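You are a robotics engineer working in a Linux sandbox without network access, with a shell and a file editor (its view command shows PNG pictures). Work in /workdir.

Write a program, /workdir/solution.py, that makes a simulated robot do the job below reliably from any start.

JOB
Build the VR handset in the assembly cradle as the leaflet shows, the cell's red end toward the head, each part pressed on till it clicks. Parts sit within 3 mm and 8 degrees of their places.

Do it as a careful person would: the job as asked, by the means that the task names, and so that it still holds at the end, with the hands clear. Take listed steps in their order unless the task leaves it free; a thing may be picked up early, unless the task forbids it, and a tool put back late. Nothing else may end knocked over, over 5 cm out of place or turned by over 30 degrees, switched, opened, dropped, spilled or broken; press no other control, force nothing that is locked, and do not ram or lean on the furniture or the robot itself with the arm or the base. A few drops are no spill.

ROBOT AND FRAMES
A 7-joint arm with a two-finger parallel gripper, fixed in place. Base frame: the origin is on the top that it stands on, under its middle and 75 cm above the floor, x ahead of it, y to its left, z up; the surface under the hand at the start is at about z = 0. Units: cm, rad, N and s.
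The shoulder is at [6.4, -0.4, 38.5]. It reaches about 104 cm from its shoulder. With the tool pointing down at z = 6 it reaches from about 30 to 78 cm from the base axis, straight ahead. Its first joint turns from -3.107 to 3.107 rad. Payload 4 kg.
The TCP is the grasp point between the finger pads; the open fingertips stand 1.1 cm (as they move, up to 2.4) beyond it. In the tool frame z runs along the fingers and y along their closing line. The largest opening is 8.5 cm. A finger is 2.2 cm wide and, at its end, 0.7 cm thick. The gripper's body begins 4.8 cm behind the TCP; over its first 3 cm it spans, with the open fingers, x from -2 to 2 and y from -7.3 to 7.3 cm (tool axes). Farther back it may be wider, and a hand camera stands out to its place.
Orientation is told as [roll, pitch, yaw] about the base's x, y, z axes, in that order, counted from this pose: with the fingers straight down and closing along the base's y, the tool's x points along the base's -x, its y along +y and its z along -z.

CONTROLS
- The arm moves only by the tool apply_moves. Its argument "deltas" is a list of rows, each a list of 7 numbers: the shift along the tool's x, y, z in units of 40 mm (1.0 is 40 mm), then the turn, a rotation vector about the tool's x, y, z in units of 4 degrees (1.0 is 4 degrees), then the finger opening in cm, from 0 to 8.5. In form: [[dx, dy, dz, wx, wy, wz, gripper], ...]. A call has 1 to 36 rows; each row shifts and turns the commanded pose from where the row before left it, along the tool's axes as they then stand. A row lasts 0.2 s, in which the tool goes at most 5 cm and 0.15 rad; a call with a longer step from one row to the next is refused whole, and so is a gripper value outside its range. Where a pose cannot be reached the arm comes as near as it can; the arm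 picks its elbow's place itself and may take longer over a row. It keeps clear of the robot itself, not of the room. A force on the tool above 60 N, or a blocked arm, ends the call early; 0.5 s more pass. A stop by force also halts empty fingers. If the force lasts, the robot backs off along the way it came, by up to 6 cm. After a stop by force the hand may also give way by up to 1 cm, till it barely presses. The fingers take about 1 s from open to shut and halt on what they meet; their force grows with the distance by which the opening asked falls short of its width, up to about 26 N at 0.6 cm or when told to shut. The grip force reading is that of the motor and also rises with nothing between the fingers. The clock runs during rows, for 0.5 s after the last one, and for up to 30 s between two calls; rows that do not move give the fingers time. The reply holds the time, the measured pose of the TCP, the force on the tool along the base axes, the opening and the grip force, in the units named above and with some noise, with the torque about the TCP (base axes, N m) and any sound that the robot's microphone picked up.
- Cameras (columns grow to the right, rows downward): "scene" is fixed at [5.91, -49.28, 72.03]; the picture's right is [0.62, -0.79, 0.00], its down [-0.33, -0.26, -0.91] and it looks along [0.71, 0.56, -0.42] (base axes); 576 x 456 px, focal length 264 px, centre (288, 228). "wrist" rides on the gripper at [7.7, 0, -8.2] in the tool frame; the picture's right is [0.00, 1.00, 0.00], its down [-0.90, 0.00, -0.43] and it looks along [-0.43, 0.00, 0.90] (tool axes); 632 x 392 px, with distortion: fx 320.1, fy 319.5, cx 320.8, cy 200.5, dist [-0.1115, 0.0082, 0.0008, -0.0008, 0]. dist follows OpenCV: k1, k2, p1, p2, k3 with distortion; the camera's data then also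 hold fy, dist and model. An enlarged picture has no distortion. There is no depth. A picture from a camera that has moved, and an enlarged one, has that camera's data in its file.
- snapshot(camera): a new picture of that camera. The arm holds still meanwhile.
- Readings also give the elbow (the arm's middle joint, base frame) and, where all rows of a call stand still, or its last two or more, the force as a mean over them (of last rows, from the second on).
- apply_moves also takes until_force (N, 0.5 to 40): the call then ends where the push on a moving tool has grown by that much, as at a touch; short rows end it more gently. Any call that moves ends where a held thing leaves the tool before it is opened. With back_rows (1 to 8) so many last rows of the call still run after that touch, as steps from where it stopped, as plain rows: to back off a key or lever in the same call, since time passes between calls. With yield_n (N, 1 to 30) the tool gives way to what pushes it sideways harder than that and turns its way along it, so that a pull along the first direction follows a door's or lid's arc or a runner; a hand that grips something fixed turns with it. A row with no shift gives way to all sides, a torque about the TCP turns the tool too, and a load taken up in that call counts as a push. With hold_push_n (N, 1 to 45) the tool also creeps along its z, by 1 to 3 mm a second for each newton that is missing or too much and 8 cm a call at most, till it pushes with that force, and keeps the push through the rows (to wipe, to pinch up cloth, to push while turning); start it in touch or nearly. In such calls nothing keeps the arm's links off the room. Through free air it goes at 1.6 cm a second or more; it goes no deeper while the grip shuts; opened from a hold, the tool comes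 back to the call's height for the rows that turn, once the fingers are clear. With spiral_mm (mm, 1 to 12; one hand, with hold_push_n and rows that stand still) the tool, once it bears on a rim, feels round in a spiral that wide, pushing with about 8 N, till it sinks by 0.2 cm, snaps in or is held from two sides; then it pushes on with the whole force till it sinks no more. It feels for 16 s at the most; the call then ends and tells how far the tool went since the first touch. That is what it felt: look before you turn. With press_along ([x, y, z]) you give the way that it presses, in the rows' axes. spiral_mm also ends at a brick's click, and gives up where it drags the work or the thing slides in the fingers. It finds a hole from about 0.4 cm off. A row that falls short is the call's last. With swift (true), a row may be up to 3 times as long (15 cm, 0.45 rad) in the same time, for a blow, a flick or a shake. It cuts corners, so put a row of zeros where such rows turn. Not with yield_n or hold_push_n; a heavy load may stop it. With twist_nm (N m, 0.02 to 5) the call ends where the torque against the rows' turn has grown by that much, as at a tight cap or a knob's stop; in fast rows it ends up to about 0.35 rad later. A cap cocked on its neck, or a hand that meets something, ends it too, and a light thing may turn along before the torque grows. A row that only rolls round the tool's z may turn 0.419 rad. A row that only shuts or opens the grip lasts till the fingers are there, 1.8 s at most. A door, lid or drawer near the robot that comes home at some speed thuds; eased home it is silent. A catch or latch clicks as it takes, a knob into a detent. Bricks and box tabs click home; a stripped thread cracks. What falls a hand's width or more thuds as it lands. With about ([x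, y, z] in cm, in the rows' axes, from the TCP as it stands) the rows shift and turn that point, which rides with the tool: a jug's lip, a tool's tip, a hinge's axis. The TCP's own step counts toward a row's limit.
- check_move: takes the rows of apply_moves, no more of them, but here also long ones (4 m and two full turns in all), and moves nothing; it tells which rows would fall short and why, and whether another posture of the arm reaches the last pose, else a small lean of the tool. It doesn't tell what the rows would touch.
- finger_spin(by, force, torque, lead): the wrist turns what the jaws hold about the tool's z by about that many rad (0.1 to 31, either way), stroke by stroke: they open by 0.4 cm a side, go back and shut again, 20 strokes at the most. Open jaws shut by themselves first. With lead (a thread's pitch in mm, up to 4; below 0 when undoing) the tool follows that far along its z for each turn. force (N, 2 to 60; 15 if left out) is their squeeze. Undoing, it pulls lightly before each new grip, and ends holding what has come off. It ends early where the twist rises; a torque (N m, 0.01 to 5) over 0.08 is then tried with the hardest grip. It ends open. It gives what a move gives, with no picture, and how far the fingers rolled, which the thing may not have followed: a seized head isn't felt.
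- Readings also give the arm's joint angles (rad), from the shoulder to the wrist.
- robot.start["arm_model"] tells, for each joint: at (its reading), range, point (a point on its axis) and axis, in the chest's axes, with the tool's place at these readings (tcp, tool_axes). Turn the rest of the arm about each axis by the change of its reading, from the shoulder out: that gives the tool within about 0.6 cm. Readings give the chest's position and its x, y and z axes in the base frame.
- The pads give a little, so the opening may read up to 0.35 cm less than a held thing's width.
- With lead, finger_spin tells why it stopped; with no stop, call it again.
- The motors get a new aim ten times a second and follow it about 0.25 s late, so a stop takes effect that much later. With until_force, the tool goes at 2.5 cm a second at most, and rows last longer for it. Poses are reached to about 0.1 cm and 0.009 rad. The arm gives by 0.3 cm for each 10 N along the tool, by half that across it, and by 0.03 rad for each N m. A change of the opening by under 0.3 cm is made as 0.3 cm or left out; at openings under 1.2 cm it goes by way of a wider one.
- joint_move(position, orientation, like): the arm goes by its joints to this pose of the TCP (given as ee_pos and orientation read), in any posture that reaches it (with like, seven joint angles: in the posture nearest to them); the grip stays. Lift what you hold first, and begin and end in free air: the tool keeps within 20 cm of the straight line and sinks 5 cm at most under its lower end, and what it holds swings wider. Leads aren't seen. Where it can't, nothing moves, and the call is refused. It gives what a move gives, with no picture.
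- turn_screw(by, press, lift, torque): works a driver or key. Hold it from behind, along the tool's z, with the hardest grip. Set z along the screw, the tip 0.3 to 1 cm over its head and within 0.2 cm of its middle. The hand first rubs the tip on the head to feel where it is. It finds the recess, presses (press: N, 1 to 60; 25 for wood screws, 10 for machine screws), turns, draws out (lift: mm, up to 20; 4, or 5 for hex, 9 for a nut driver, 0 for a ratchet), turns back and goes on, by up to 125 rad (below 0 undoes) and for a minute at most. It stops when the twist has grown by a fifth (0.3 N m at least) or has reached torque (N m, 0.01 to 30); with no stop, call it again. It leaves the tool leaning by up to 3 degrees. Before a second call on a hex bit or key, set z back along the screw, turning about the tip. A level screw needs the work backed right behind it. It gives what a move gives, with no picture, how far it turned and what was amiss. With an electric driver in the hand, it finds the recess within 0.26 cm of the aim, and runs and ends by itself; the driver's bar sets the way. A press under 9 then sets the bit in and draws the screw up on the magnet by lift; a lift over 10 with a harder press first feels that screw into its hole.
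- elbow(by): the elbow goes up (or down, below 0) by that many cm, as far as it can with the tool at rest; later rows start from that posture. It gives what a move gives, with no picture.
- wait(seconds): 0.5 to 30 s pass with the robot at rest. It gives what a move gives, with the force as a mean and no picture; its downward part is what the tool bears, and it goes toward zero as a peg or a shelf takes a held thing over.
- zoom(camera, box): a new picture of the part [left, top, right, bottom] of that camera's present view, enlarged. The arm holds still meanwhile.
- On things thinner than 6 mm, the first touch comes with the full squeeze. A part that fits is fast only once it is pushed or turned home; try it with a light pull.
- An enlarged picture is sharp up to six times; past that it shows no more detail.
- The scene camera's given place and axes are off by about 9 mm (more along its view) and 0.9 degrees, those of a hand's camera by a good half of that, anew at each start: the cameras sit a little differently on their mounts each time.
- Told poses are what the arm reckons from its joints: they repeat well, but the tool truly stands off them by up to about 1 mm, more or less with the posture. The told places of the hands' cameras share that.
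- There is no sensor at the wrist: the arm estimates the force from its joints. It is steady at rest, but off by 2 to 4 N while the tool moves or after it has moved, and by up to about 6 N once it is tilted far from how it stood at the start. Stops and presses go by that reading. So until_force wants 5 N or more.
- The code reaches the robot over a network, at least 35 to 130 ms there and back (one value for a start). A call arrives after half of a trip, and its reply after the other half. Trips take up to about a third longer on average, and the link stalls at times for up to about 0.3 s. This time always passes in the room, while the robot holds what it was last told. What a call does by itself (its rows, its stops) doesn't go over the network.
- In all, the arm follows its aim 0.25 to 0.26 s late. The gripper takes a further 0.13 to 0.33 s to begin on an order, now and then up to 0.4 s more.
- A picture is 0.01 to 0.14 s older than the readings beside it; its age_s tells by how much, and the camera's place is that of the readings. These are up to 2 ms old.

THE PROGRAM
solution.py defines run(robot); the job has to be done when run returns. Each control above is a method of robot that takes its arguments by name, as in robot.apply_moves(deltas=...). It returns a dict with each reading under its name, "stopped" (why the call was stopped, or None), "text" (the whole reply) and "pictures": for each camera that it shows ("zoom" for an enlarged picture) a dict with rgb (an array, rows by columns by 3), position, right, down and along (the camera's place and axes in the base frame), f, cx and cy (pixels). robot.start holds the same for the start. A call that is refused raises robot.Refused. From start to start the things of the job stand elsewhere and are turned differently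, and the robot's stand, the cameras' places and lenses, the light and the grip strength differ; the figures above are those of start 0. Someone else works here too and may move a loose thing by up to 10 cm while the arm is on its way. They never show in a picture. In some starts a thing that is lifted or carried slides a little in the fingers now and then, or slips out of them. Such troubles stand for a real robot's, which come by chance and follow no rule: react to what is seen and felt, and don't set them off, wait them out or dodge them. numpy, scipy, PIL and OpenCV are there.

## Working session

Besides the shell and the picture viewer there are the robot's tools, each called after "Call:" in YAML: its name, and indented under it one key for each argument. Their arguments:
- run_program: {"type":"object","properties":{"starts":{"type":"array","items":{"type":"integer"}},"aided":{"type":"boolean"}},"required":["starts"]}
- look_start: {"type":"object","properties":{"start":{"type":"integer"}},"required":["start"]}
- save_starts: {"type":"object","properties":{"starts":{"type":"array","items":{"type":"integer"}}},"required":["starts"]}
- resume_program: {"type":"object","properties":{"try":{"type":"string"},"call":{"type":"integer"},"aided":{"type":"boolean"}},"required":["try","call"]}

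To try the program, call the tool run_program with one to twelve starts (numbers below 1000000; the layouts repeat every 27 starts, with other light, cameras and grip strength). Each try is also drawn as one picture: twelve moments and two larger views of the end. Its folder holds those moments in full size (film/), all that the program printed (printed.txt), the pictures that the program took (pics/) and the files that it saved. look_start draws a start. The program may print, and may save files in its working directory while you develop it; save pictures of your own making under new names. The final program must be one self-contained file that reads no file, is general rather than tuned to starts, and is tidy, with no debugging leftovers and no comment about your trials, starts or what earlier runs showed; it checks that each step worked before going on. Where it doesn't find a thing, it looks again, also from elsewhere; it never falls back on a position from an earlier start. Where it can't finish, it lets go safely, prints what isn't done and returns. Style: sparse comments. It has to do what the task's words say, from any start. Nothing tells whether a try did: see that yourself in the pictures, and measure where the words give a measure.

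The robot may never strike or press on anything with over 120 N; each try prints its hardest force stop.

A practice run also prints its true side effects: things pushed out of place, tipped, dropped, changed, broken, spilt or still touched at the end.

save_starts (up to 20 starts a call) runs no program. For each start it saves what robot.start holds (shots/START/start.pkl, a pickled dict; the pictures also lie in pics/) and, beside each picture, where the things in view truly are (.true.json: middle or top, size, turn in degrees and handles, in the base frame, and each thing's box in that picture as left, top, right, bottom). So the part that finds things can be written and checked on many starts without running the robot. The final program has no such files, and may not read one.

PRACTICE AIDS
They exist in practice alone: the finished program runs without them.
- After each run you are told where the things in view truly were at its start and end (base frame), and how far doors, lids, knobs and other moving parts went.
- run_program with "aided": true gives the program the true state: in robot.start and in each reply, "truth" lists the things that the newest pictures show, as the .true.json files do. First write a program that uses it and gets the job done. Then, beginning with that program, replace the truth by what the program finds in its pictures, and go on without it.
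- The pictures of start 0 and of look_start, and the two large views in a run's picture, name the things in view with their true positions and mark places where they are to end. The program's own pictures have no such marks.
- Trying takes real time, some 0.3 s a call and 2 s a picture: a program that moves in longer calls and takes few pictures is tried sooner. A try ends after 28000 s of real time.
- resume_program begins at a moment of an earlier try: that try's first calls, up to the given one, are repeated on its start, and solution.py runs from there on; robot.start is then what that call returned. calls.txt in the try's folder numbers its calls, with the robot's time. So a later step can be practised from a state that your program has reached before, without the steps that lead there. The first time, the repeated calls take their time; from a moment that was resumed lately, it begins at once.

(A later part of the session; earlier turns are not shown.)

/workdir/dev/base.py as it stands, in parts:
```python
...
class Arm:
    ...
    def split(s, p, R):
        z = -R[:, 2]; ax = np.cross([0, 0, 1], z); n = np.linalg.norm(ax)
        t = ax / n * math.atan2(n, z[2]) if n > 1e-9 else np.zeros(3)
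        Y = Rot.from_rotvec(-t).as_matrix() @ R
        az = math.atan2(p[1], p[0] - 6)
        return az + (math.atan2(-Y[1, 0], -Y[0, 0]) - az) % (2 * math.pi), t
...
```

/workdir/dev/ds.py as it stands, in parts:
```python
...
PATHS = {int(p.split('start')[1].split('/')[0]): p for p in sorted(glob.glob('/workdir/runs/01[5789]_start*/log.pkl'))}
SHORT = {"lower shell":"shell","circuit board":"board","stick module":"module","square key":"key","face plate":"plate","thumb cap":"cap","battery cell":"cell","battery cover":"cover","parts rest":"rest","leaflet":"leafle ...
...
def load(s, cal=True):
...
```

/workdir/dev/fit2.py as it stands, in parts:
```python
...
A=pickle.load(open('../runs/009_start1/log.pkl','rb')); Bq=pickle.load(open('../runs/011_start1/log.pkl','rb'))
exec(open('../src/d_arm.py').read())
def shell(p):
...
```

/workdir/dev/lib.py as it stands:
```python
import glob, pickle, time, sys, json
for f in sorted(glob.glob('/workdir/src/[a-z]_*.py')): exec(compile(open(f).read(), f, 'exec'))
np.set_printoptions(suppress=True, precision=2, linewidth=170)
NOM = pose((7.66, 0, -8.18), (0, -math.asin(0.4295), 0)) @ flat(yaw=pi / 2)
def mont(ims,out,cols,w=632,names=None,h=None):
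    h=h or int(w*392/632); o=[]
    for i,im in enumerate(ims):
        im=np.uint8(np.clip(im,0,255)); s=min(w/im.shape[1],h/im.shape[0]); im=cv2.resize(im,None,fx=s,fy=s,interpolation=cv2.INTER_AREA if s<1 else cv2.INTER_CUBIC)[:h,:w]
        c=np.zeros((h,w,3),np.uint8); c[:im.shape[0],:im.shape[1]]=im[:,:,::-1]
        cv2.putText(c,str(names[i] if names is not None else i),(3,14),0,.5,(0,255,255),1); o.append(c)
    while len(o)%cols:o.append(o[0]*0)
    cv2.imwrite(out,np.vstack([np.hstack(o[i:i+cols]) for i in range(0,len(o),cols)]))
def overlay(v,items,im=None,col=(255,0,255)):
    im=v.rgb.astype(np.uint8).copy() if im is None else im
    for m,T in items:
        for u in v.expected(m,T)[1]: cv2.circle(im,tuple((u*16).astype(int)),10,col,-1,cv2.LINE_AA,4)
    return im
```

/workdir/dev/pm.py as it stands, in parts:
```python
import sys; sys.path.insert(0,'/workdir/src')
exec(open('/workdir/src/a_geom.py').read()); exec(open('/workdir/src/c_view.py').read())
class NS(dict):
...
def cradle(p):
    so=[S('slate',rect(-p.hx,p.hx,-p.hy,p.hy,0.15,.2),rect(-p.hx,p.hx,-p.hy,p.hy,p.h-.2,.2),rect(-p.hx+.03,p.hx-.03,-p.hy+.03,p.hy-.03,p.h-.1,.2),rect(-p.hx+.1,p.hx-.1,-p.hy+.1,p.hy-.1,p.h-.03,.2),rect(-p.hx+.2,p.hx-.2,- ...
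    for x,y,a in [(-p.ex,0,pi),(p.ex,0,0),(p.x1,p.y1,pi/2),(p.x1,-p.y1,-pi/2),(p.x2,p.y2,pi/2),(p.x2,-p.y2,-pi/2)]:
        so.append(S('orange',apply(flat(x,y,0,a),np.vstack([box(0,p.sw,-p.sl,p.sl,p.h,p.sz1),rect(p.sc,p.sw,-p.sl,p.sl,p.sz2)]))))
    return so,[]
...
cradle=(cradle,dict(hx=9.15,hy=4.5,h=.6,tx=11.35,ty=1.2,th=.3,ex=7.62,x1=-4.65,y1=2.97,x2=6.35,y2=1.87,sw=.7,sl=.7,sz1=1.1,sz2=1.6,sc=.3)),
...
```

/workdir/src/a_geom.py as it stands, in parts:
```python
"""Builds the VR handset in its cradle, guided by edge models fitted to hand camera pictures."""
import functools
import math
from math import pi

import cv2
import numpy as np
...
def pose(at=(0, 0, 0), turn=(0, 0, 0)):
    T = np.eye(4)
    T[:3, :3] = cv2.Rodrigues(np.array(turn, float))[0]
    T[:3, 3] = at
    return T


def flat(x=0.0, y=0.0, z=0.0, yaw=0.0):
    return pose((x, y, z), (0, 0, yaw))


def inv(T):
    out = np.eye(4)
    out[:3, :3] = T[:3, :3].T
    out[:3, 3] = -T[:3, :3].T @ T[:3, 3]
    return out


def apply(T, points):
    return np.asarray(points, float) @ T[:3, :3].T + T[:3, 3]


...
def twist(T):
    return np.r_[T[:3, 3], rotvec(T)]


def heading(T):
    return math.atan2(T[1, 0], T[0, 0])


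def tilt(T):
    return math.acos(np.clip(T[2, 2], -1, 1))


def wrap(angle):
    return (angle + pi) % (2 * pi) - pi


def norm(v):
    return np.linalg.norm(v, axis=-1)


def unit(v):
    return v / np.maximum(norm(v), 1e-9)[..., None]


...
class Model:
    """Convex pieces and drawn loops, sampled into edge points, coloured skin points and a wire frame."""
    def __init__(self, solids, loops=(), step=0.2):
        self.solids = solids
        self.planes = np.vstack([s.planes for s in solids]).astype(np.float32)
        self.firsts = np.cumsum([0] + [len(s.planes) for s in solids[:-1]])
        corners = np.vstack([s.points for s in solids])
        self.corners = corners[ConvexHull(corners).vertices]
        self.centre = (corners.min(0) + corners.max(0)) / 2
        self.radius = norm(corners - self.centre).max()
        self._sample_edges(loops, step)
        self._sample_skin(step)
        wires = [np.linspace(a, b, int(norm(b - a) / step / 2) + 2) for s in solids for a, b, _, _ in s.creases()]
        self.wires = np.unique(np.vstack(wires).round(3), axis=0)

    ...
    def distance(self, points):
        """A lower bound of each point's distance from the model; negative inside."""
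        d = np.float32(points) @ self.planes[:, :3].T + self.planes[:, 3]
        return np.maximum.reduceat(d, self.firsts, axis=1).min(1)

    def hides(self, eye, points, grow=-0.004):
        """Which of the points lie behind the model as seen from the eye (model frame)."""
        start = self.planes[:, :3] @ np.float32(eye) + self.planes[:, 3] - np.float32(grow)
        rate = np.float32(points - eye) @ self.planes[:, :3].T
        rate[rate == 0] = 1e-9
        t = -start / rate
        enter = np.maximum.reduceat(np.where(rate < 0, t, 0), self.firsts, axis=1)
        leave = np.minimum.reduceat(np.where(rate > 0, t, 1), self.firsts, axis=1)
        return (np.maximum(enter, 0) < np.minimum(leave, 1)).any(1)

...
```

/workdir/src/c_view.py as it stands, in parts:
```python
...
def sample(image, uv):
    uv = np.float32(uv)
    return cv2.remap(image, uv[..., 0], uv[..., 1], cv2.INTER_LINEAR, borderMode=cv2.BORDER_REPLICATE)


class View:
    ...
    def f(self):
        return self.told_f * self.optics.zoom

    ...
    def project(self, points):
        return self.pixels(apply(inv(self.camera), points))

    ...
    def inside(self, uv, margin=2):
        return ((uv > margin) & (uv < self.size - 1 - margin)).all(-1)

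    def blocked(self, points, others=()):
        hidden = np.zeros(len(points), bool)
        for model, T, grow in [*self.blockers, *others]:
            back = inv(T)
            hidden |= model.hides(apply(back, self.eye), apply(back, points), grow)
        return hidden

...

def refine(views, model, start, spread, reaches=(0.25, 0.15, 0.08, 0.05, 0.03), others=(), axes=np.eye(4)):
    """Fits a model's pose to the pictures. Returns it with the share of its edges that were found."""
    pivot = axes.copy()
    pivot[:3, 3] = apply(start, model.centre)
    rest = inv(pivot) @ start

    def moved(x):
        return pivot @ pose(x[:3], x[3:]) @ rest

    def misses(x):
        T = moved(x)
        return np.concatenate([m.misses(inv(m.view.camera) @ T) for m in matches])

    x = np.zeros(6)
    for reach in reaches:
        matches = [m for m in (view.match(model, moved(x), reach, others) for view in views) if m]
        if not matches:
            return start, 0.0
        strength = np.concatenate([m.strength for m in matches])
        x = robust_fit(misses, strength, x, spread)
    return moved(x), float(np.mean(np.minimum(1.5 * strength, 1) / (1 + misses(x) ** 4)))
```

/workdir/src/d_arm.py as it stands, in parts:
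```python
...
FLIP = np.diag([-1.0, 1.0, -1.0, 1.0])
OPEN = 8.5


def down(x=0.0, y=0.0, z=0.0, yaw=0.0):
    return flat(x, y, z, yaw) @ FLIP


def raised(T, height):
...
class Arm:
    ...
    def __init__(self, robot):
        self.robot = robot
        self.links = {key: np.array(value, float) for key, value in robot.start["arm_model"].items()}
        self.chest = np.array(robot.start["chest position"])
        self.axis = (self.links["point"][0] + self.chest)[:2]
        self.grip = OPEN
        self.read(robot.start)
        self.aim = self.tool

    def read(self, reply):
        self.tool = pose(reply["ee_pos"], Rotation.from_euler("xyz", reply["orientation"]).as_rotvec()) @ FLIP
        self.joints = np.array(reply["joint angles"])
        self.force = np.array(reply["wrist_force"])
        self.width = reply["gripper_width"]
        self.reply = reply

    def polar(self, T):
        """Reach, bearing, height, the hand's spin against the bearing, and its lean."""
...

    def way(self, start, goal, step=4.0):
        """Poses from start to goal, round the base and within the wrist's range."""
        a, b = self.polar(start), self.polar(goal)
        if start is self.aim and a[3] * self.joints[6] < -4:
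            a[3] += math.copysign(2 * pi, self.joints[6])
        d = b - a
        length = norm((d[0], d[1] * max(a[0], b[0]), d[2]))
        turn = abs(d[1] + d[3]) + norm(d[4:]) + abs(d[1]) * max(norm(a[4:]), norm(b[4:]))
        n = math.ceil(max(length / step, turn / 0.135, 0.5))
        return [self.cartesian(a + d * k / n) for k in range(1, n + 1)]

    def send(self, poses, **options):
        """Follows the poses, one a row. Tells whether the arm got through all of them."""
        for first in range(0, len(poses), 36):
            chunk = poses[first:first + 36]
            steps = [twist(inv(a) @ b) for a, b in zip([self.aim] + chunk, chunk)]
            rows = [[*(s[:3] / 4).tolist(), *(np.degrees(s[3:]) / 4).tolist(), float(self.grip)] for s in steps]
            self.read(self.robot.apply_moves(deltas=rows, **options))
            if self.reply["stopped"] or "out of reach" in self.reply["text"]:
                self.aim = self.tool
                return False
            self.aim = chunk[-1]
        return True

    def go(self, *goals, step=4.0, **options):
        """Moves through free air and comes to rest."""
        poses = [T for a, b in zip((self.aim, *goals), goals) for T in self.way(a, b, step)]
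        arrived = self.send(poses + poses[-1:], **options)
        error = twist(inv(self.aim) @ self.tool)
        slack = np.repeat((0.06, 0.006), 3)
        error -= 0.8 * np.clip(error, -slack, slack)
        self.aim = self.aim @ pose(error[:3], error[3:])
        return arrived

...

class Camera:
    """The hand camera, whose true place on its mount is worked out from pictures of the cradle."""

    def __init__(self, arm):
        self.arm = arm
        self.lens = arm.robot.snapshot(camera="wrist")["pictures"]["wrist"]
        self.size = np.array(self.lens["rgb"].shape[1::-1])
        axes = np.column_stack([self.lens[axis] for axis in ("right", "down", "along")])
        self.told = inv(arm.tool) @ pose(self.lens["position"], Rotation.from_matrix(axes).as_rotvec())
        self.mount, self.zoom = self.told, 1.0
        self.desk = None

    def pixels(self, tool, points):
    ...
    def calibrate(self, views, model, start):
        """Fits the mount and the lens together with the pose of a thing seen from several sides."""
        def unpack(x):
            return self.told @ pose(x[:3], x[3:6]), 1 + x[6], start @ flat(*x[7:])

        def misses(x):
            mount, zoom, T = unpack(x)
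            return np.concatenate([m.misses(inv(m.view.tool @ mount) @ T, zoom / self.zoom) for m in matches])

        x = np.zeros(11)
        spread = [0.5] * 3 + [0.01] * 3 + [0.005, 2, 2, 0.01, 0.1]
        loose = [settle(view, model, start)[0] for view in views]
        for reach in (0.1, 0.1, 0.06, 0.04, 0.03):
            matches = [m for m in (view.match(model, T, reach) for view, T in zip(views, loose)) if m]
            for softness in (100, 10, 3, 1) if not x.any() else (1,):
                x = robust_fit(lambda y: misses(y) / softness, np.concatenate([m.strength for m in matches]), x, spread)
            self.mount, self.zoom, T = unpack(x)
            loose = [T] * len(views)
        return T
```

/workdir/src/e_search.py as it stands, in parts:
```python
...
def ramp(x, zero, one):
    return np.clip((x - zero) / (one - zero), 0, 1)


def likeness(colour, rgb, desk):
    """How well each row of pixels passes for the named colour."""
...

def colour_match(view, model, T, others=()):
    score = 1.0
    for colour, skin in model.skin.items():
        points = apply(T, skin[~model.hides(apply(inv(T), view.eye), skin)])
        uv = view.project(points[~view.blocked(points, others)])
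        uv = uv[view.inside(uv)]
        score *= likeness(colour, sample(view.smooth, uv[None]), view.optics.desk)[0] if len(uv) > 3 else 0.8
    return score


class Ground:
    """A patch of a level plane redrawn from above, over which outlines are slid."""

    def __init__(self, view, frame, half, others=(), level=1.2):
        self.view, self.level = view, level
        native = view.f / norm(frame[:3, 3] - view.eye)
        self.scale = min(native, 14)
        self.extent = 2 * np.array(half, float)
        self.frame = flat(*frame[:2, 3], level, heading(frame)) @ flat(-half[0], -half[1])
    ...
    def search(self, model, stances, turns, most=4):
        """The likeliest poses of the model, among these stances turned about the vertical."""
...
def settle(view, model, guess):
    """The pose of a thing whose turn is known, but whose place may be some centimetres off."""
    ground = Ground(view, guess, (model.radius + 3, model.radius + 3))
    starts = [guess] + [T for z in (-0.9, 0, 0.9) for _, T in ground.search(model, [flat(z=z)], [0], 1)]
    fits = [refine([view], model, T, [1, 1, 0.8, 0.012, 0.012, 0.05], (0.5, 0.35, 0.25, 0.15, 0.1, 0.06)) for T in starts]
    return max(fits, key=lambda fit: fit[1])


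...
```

```bash
cd /workdir && python3 - <<'EOF'
p='src/a_geom.py'; s=open(p).read()
s=s.replace('''        self.centre = (corners.min(0) + corners.max(0)) / 2
''','''        self.centre, self.half = (corners.min(0) + corners.max(0)) / 2, np.ptp(corners, axis=0) / 2
''')
s=s.replace('''    def hides(self, eye''','''    def nearest(self, points):
        """The distance to the nearest of the points, as far as it is under 3 cm."""
        close = points[(abs(points - self.centre) - self.half).max(1) < 3]
        return min(float(self.distance(close).min()), 3.0) if len(close) else 3.0

    def hides(self, eye''')
s+='''

def gap(a, A, b, B):
    """The room between model a at pose A and model b at pose B, up to 3 cm."""
    between = inv(A) @ B
    if a.distance(apply(between, [b.centre]))[0] > b.radius + 3:
        return 3.0
    if b.distance(apply(inv(between), [a.centre]))[0] > a.radius + 3:
        return 3.0
    return min(a.nearest(apply(between, b.wires)), b.nearest(apply(inv(between), a.wires)))


def lowest(model, T):
    return apply(T, model.corners)[:, 2].min()


def grounded(model, T):
    return flat(z=-lowest(model, T)) @ T
'''
s=s.replace("import functools\nimport math\n","import functools\nimport itertools\nimport math\nfrom dataclasses import dataclass\n")
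open(p,'w').write(s)

p='src/d_arm.py'; s=open(p).read()
s=s.replace('''        self.axis = (self.links["point"][0] + self.chest)[:2]
        self.grip = OPEN
''','''        self.grip = OPEN
        self.clicked = False
''')
s=s.replace('''        self.links = {key: np.array(value, float) for key, value in robot.start["arm_model"].items()}
        self.chest = np.array(robot.start["chest position"])
''','''        joints = np.array(robot.start["arm_model"]["point"]) + robot.start["chest position"]
        self.axis = joints[0, :2]
        self.shoulder = np.r_[self.axis, joints[1, 2]]
''')
s=s.replace('''        self.reply = reply
''','''        self.clicked |= "snap" in (reply.get("heard") or "")
        self.stopped = reply["stopped"]
''').replace('''        self.force = np.array(reply["wrist_force"])
''','')
s=s.replace('''    def way(self, start''','''    def strain(self, T):
        """How awkward a pose is for the arm: 0 at ease, infinite where it can't be reached."""
        reach, bearing, _, spin, *_ = self.polar(T)
        wrist = apply(T, (0, 0, -HAND_LENGTH)) - self.shoulder
        stretch = norm(wrist)
        if not (24.5 < stretch < 72.3 and abs(spin) < 2.9 and abs(bearing) < 2.2 and norm(wrist[:2]) > 18):
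            return math.inf
        return (max(abs(spin) - 1.7, 0) ** 2 + max(stretch - 69, 27 - stretch, 0) ** 2 / 5
                + 0.05 * abs(spin))

    def way(self, start''')
s=s.replace('''        if start is self.aim and a[3] * self.joints[6] < -4:''','''        if abs(a[3] - self.polar(self.aim)[3]) < 0.5 and a[3] * self.joints[6] < -4:''')
s=s.replace('''            if self.reply["stopped"] or "out of reach" in self.reply["text"]:
''','''            if self.stopped:
''')
old=s[s.index("    def go(self"):s.index("class Camera:")]
s=s.replace(old,'''    def go(self, *goals, step=4.0):
        """Moves through free air, with a pause at each goal."""
        legs = [self.way(a, b, step) for a, b in zip((self.aim, *goals), goals)]
        if not self.send([T for leg in legs for T in leg + leg[-1:]]):
            raise Setback(self.stopped)
        error = twist(inv(self.aim) @ self.tool)
        if norm(error[:3]) > 0.8 or norm(error[3:]) > 0.06:
            self.aim = self.tool
            raise Setback("the arm fell short of a pose")
        slack = np.repeat((0.06, 0.006), 3)
        error -= 0.8 * np.clip(error, -slack, slack)
        self.aim = self.aim @ pose(error[:3], error[3:])

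    def feel(self, goal, force=6):
        """Creeps straight toward the goal until something is touched. Returns the way that was left."""
        left = goal[:3, 3] - self.aim[:3, 3]
        slow = pose(-unit(left) * min(norm(left), 1.2)) @ goal
        self.send(self.way(self.aim, slow, 0.5) + self.way(slow, goal, 0.2), until_force=force)
        return norm(goal[:3, 3] - self.tool[:3, 3])

    def set_grip(self, opening):
        self.grip = min(opening, OPEN)
        self.send([self.aim])

    def raise_elbow(self):
        if abs(self.joints[2]) > 0.6:
            self.read(self.robot.elbow(by=25))
            self.aim = self.tool


''')
s=s.replace('''OPEN = 8.5
''','''OPEN = 8.5
HAND_LENGTH = 30.95


class Setback(Exception):
    """A step went wrong in a way that a new look and another try may mend."""
''')
s=s.replace('''        self.mount, self.zoom = self.told, 1.0
        self.desk = None
''','''        self.mount, self.zoom = self.told, 1.0
        self.desk = np.median(self.lens["rgb"], axis=(0, 1))
''')
open(p,'w').write(s)

p='src/c_view.py'; s=open(p).read()
s=s.replace("reaches=(0.25, 0.15, 0.08, 0.05, 0.03)","reaches=(0.3, 0.2, 0.12, 0.08, 0.06)")
open(p,'w').write(s)

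p='src/e_search.py'; s=open(p).read()
old=s[s.index("def colour_match"):s.index("class Ground")]
s=s.replace(old,'''def resemblance(view, model, T, others=()):
    """Rates how much of the model is in sight at this pose, and whether its colours are right."""
    eye = apply(inv(T), view.eye)

    def in_sight(points):
        points = apply(T, points)
        uv = view.project(points[~view.blocked(points, others)])
        return uv[view.inside(uv)]

    outline = model.points[model.outline(eye)]
    score = ramp(len(in_sight(outline)) / len(outline), 0.15, 0.55)
    for colour, skin in model.skin.items():
        uv = in_sight(skin[~model.hides(eye, skin)])
        if len(uv) > 3:
            score *= likeness(colour, sample(view.smooth, uv[None]), view.optics.desk)[0]
    return score


def best_fit(views, model, starts, spread, reaches=(0.3, 0.2, 0.12, 0.08, 0.06), others=(), axes=np.eye(4)):
    """Refines from each start. Returns the best rating, from 0 to 1, and its pose."""
    fits = [(0.0, None)]
    for start in starts:
        T, support = refine(views, model, start, spread, reaches, others, axes)
        fits.append((support * max(resemblance(view, model, T, others) for view in views), T))
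    return max(fits[::-1], key=lambda fit: fit[0])


''')
s=s.replace('''    fits = [refine([view], model, T, [1, 1, 0.8, 0.012, 0.012, 0.05], (0.5, 0.35, 0.25, 0.15, 0.1, 0.06)) for T in starts]
    return max(fits, key=lambda fit: fit[1])
''','''    return best_fit([view], model, starts, (1, 1, 0.8, 0.012, 0.012, 0.05), (0.5, 0.35, 0.25, 0.15, 0.1, 0.08))
''')
open(p,'w').write(s)
p='src/d_arm.py'; s=open(p).read()
s=s.replace("settle(view, model, start)[0]","settle(view, model, start)[1]")
open(p,'w').write(s)
EOF
cat > src/f_desk.py <<'EOF'


# ---------------------------------------------------------------- what is on the desk

LYING = (0.5, 0.5, 0.02, 0.002, 0.002, 0.15)
LEANING = (0.5, 0.5, 0.5, 0.2, 0.2, 0.2)


class Thing:
    """Something with a shape, which looks the same again after a turn by `period`."""

    def __init__(self, name, shape, step, period=2 * pi, margin=0.1):
        self.name, self.shape, self.period, self.margin = name, shape, period, margin
        self.model = Model(*shape(), step)
        self.pose = None

    @property
    def middle(self):
        return apply(self.pose, self.model.centre)


@dataclass
class Grip:
    """Where the fingertips go on a part. A grip that isn't firm only serves to move the part."""
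    x: float
    y: float
    z: float
    yaw: float
    width: float
    cost: float = 0.0
    firm: bool = True


class Part(Thing):
    """A part with its seat in the cradle, the force of its click, its grips and its spots to press on."""

    def __init__(self, name, shape, step, period, seat, click, grips, tops, falls=()):
        super().__init__(name, shape, step, period)
        self.seat, self.click, self.grips, self.tops = flat(*seat), click, grips, tops
        self.stances = [grounded(self.model, pose(turn=(0, pitch, 0)) @ pose(-self.model.centre)) for pitch in (0, *falls)]
        self.rolls = shape is cell_shape
        self.sure = self.fitted = False
        self.views = []

    def tidy(self, T):
        """The plainest of the poses that look alike."""
        if self.rolls:
            return T @ pose(self.model.centre, (-math.atan2(T[2, 1], T[2, 2]), 0, 0)) @ pose(-self.model.centre)
        if self.period == 0 and tilt(T) > 0.1:
            return T @ flat(yaw=math.atan2(T[2, 1], T[2, 0]))
        return T

    def alike(self, T):
        return [T @ flat(yaw=yaw) for yaw in np.arange(0, 6.28, self.period or pi / 4)]


def round_grips(z, width, count, shifts=(0,), firm=9):
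    return [Grip(s * math.cos(yaw), s * math.sin(yaw), z, yaw, width, abs(s), abs(s) < firm)
            for yaw in np.arange(count) * pi / count for s in shifts]


def handset_parts():
    """The parts in the leaflet's order."""
    def key(name, y):
        return Part(name, key_shape, 0.12, pi / 2, (-3.55, y, 2.4), 11, round_grips(0.9, 1.3, 2, (0, 0.4, -0.4)),
                    round_grips(1.9, 0, 2), (pi / 2, pi))

    return [
        Part("lower shell", shell_shape, 0.2, 2 * pi, (0, 0, 0.6), 0,
             [Grip(-0.3, 0, 0.6, 0, 3.6), Grip(-2.75, 0, 1.0, 0, 5.8, 0.5), Grip(2.5, 0, 0.5, 0, 3.6, 1),
              Grip(-4.65, 0, 0.4, 0, 5.8, 1, False), Grip(5, 0, 0.3, 0, 3.6, 3, False)], [], (pi,)),
        Part("circuit board", board_shape, 0.2, 2 * pi, (-4.65, 0, 1.8), 14,
             [Grip(1.1, 0, 0.65, 0, 2.7), Grip(1.1, 0, 0.65, pi / 2, 0.7, 1, False)], [Grip(-0.6, 0, 0.46, pi / 2, 0)]),
        Part("stick module", module_shape, 0.12, pi / 2, (-5.65, 0, 2.02), 18, round_grips(0.45, 1.6, 2, (0, 0.4, -0.4)),
             round_grips(2.39, 0, 2), (pi / 2,)),
        key("first key", 1), key("second key", -1),
        Part("face plate", plate_shape, 0.2, 2 * pi, (-4.65, 0, 1.9), 21, round_grips(0.7, 5.8, 2, (0, 1.4, -1.4), 1),
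             [Grip(0, 0, 1.8, 0, 4.1)], (pi,)),
        Part("thumb cap", cap_shape, 0.12, 0, (-5.65, 0, 3.85), 11, round_grips(0.7, 1.8, 6), round_grips(1.56, 0, 2),
             (1.15, pi / 2, pi)),
        Part("cell", cell_shape, 0.2, 2 * pi, (2.75, 0, 1.45), 7,
             [Grip(x, 0, 0.45, 0, 1.38, abs(x), abs(x) < 1.1) for x in (0, 1, -1, 1.8, -1.8)], [Grip(0, 0, 1.38, 0, 0)]),
        Part("battery cover", cover_shape, 0.2, 2 * pi, (2.93, 0, 1.87), 19,
             [Grip(x, 0, 0.65, 0, 3.6, abs(x), abs(x) < 1.1) for x in (0, 1, -1, 2.5, -2.5)], round_grips(1.47, 0, 2), (pi,)),
    ]


class Desk:
    """What is known of the things on the desk, and the room that they leave the hand."""

    def __init__(self):
        self.parts = handset_parts()
        self.cradle = Thing("cradle", cradle_shape, 0.3)
        self.rest = Thing("parts rest", rest_shape, 0.3, margin=0.15)
        self.pedestal = Thing("pedestal", pedestal_shape, 1, margin=1.2)
        self.pedestal.pose = np.eye(4)
        self.fixtures = [Thing("leaflet", leaflet_shape, 0.4, 0.7, 0.8), Thing("binders", binders_shape, 0.4, 0.3, 0.8),
                         Thing("stand", stand_shape, 0.4, 0, 0.8)]

    def things(self, but=()):
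        known = (self.pedestal, *self.fixtures, self.cradle, self.rest, *self.parts)
        return [thing for thing in known if thing.pose is not None and thing not in but]

    def screens(self, but=()):
        """The things that may hide others. The low cradle and rest hide nothing to speak of."""
        return [(thing.model, thing.pose, thing.margin / 3) for thing in self.things((self.cradle, self.rest, *but))
                if thing not in self.parts or thing.sure]

    def room(self, model, T, but=()):
        """For each thing near the model, the room that is left beyond its margin; None stands for the desk top."""
        gaps = {thing: gap(model, T, thing.model, thing.pose) - thing.margin for thing in self.things(but)}
        return {**gaps, None: lowest(model, T) - 0.1}

    def map_fixtures(self, views):
        frame = self.cradle.pose
        for thing in self.fixtures:
            others, starts = self.screens(), []
            level = thing.model.points[:, 2].min() + 1.2
            for view, aside in itertools.product(views, (-22, 0, 22)):
                tile = frame @ flat(apply(inv(frame), view.eye)[0] + aside, 10)
                ground = Ground(view, tile, (max(thing.model.half[0] + 8, 24), 30), others, level)
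                starts += [T for _, T in ground.search(thing.model, [flat(yaw=-thing.period / 2)], [thing.period], 2)]
            rating, T = best_fit(views, thing.model, starts, (2, 2, *LYING[2:]), (2, 1.5, 1, 0.6, 0.4, 0.25), others)
            thing.pose = T if rating > 0.38 else None

    def recognise(self, view, thing, near, stances):
        """The best rating and pose of a thing lying about there."""
        others = self.screens([thing])
        ground = Ground(view, flat(*near), [thing.model.radius + 1.8] * 2, others)
        starts = [T for stance in stances for _, T in ground.search(thing.model, [stance], [self.turn(thing, stance)], 2)]
        return best_fit([view], thing.model, starts, LYING, (0.4, 0.3, 0.2, 0.12, 0.08), others)

    @staticmethod
    def turn(thing, stance):
        return thing.period if abs(stance[2, 2]) > 0.99 else 2 * pi

    def sightings(self, grounds, thing, stances):
        """Where the thing seems to lie in these patches, best first."""
        turns = [self.turn(thing, stance) for stance in stances]
        rough = [(score, ground.view, T) for ground in grounds for score, T in ground.search(thing.model, stances, turns, 4)]
        rough = sorted(rough, key=lambda item: -item[0])[:8]
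        fits = [self.recognise(view, thing, apply(T, thing.model.centre), stances)
                for score, view, T in rough if score > max(0.05, 0.3 * rough[0][0])]
        fits = [(rating * (0.6 if self.taken(thing, T) else 1), T) for rating, T in fits if rating > 0.1]
        return sorted((fit for fit in fits if not self.is_twin(thing, fit[1])), key=lambda fit: -fit[0])

    def taken(self, thing, T):
        """Whether a small thing at this pose would lie inside another."""
        middle = apply(T, [thing.model.centre])
        return thing.model.radius < 2 and any(
            (abs(apply(inv(other.pose), middle) - other.model.centre) < other.model.half + (0, 0, 1)).all()
            for other in self.things([thing, *self.fixtures, self.pedestal]))

    def is_twin(self, thing, T):
        middle = apply(T, thing.model.centre)
        return any(other.shape is thing.shape and norm((other.middle - middle)[:2]) < 1.1 for other in self.things([thing]))

    def map_parts(self, grounds):
        for thing in sorted([self.rest, *self.parts], key=lambda thing: -thing.model.radius):
            for rating, T in self.sightings(grounds, thing, [np.eye(4)])[:1]:
                thing.pose, thing.sure = T, rating > 0.45
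        for part in self.parts:
            part.sure = part.sure and self.lies_free(part, part.pose)

    def lies_free(self, part, T):
        return all(room > 0.2 for thing, room in self.room(part.model, T, [part, *self.fixtures]).items() if thing)
EOF
cat > dev/t7.py <<'EOF'
exec(open('/workdir/dev/ds.py').read())
OUT={}
for s in [int(a) for a in sys.argv[1:]] or PATHS:
    views, C, cam, things = load(s); t0=time.time()
    d=Desk(); d.cradle.pose=C; d.map_fixtures([v for v in views if v.tag=='wide']); t1=time.time()
    out=f'{s} '+' '.join('%.0f,%.0f'%tuple(apply(inv(C),f.pose[:3,3])[:2]) if f.pose is not None else 'NONE' for f in d.fixtures)
    gs=[Ground(v,C@flat(*map(float,v.tag.split()[1:])),(21,16),d.screens()) for v in views if v.tag.startswith('patch')]
    S={}; o=d.sightings
    def sg(g,t,st): S[t]=o(g,t,st); return S[t]
    d.sightings=sg
    d.map_parts(gs)
    for p in [d.rest]+d.parts:
        n=p.shape.__name__[:-6]; tr=[t for t in things if SHORT.get(t['name'])==n]
        if p.pose is None: out+=f'|{n} NONE'; continue
        t=min(tr,key=lambda t:norm(p.middle[:2]-t['centre'][:2])); e=norm(p.middle[:2]-t['centre'][:2])
        ye=abs(wrap((heading(p.pose)-math.radians(t['yaw']))*2*pi/p.period))*p.period/2/pi if p.period else 0
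        nx=[r for r,T in S[p] if all(norm(T[:2,3]-t['centre'][:2])>1.5 for t in tr)]
        fl=t['foot_top_z'][0]<.1 and (t['tilt']<2 or n=='cell' and t['centre'][2]<.75)
        out+=f'|{n[:3]} {S[p][0][0]*100:.0f}'+(f'({nx[0]*100:.0f})' if nx and nx[0]>.3 else '')+('' if p.sure else '?')+('' if fl else 'L')+(f' E{e:.1f},{ye*57:.0f}' if e>.25 or ye>.12 else '')
    OUT[s]={t.name:t.pose for t in d.things()}
    print(out, f'{t1-t0:.0f}+{time.time()-t1:.0f}',flush=True)
if len(OUT)>20: pickle.dump(OUT,open('dev/cache/desk.pkl','wb'))
EOF
rm dev/cache/cal*; python3 dev/t7.py
```

```text
27 18,18 41,0 -20,27|res 53 E0.4,0|she 78|boa 59|mod 54|key 70|key 37?|pla 87|cap 88|cel 85|cov 85 4+12
37 11,15 41,-0 -20,26|res 56|she 90|boa 51?L|mod 52|key 77|key 60|pla 83|cap 83|cel 84|cov 78(57)? 4+12
28 17,17 41,0 -20,26|res 55|she 79|boa 61|mod 62|key 74|key 72|pla 81|cap 83(31)|cel 85|cov 93 4+11
29 17,18 41,0 -20,26|res 65|she 85|boa 44?L|mod 64|key 79|key 78|pla 93|cap 76|cel 88|cov 91 4+12
30 14,18 41,-0 -20,26|res 62|she 95|boa 66|mod 51|key 56|key 41?|pla 98|cap 84|cel 79|cov 95 4+11
31 18,18 41,0 -20,26|res 55|she 89|boa 35?L|mod 65|key 69|key 41?|pla 86|cap 21?L E15.6,0|cel 80|cov 92 4+10
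32 11,16 41,-0 -20,26|res 62|she 77|boa 39?L|mod 50|key 70|key 52|pla 84|cap 77|cel 83|cov 94 4+11
33 16,18 41,0 -20,27|res 45? E0.3,3|she 87|boa 53|mod 56|key 68|key 64|pla 90(38)|cap 88|cel 82|cov 91 4+10
34 17,18 41,-0 -20,26|res 60|she 84|boa 49?L E0.3,0|mod 50|key 62?|key 61|pla 85|cap 86|cel 78|cov 90 4+11
35 14,18 41,-0 -20,26|res 67|she 95|boa 45?L|mod 80|key 63(31)|key 63(31)|pla 97|cap 91|cel 85?L|cov 96 3+11
36 17,18 41,-0 -20,26|res 74|she 90|boa 61|mod 50|key 79|key 76|pla 87(34)|cap 85(34)|cel 87?L|cov 96 4+12
38 13,18 41,0 -20,26|res 52|she 89|boa 69|mod 78|key 76|key 68|pla 82(36)?L|cap 89|cel 81|cov 93 4+11
39 17,18 41,-0 -20,26|res 65|she 88|boa 67?L E0.4,0|mod 64|key 78|key 70?|pla 95|cap 81|cel 84?L|cov 97? 4+11
40 9,16 41,-0 -20,26|res 64|she 93|boa 65|mod 41?|key 73|key 66|pla 86(32)|cap 91|cel 83|cov 96?L 4+14
41 14,15 41,-0 -20,27|res 60|she 92|boa 46?L E0.6,0|mod 67|key 77|key 71|pla 78(45)?|cap 90|cel 85?L|cov 97 4+12
42 17,17 41,-0 -20,27|res 70|she 82|boa 49?L|mod 67(32)|key 72|key 70|pla 90|cap 84|cel 86|cov 96(32) 4+12
43 17,18 41,-0 -20,26|res 68|she 86|boa 55?L|mod 68(35)|key 70|key 59|pla 100|cap 88|cel 87|cov 98 4+11
44 12,18 41,-0 -20,26|res 69|she 91|boa 66?|mod 75|key 62|key 54|pla 93(35)|cap 89|cel 86|cov 98 4+11
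45 16,18 41,0 -20,26|res 51|she 90|boa 63?L|mod 79|key 72|key 58|pla 89(38)|cap 84|cel 91|cov 93 3+10
46 16,17 41,0 -20,26|res 57|she 85|boa 71|mod 69|key 73|key 65|pla 77(42)|cap 89|cel 91|cov 93(56) 3+11
47 17,18 41,-0 -20,26|res 73|she 81|boa 61|mod 59|key 72|key 68|pla 74(36)|cap 89(31)|cel 89?|cov 94 4+11
48 17,18 41,0 -20,26|res 57|she 92|boa 65|mod 69|key 70|key 69|pla 95|cap 88(31)|cel 90|cov 97 4+10
49 10,18 41,-0 -20,27|res 55|she 86|boa 47?L|mod 47|key 79|key 70|pla 87|cap 83(34)|cel 95|cov 92 3+10
50 14,18 41,-0 -20,26|res 55 E0.4,0|she 93|boa 50?L|mod 61|key 72|key 68|pla 87|cap 76|cel 94|cov 94 E0.3,0 4+10
51 14,15 41,-0 -20,26|res 69|she 93|boa 35?L|mod 65|key 72|key 59|pla 96(32)|cap 91|cel 73|cov 91 3+11
52 5,17 41,0 -20,27|res 65|she 87|board NONE|mod 42? E0.4,10|key 63|key 54|pla 77|cap 81|cel 83|cov 93 6+12
53 12,19 41,-0 -20,26|res 74 E0.3,0|she 85|boa 57|mod 64|key 76|key 71|pla 96(34)|cap 82|cel 88?L|cov 81 4+10
```

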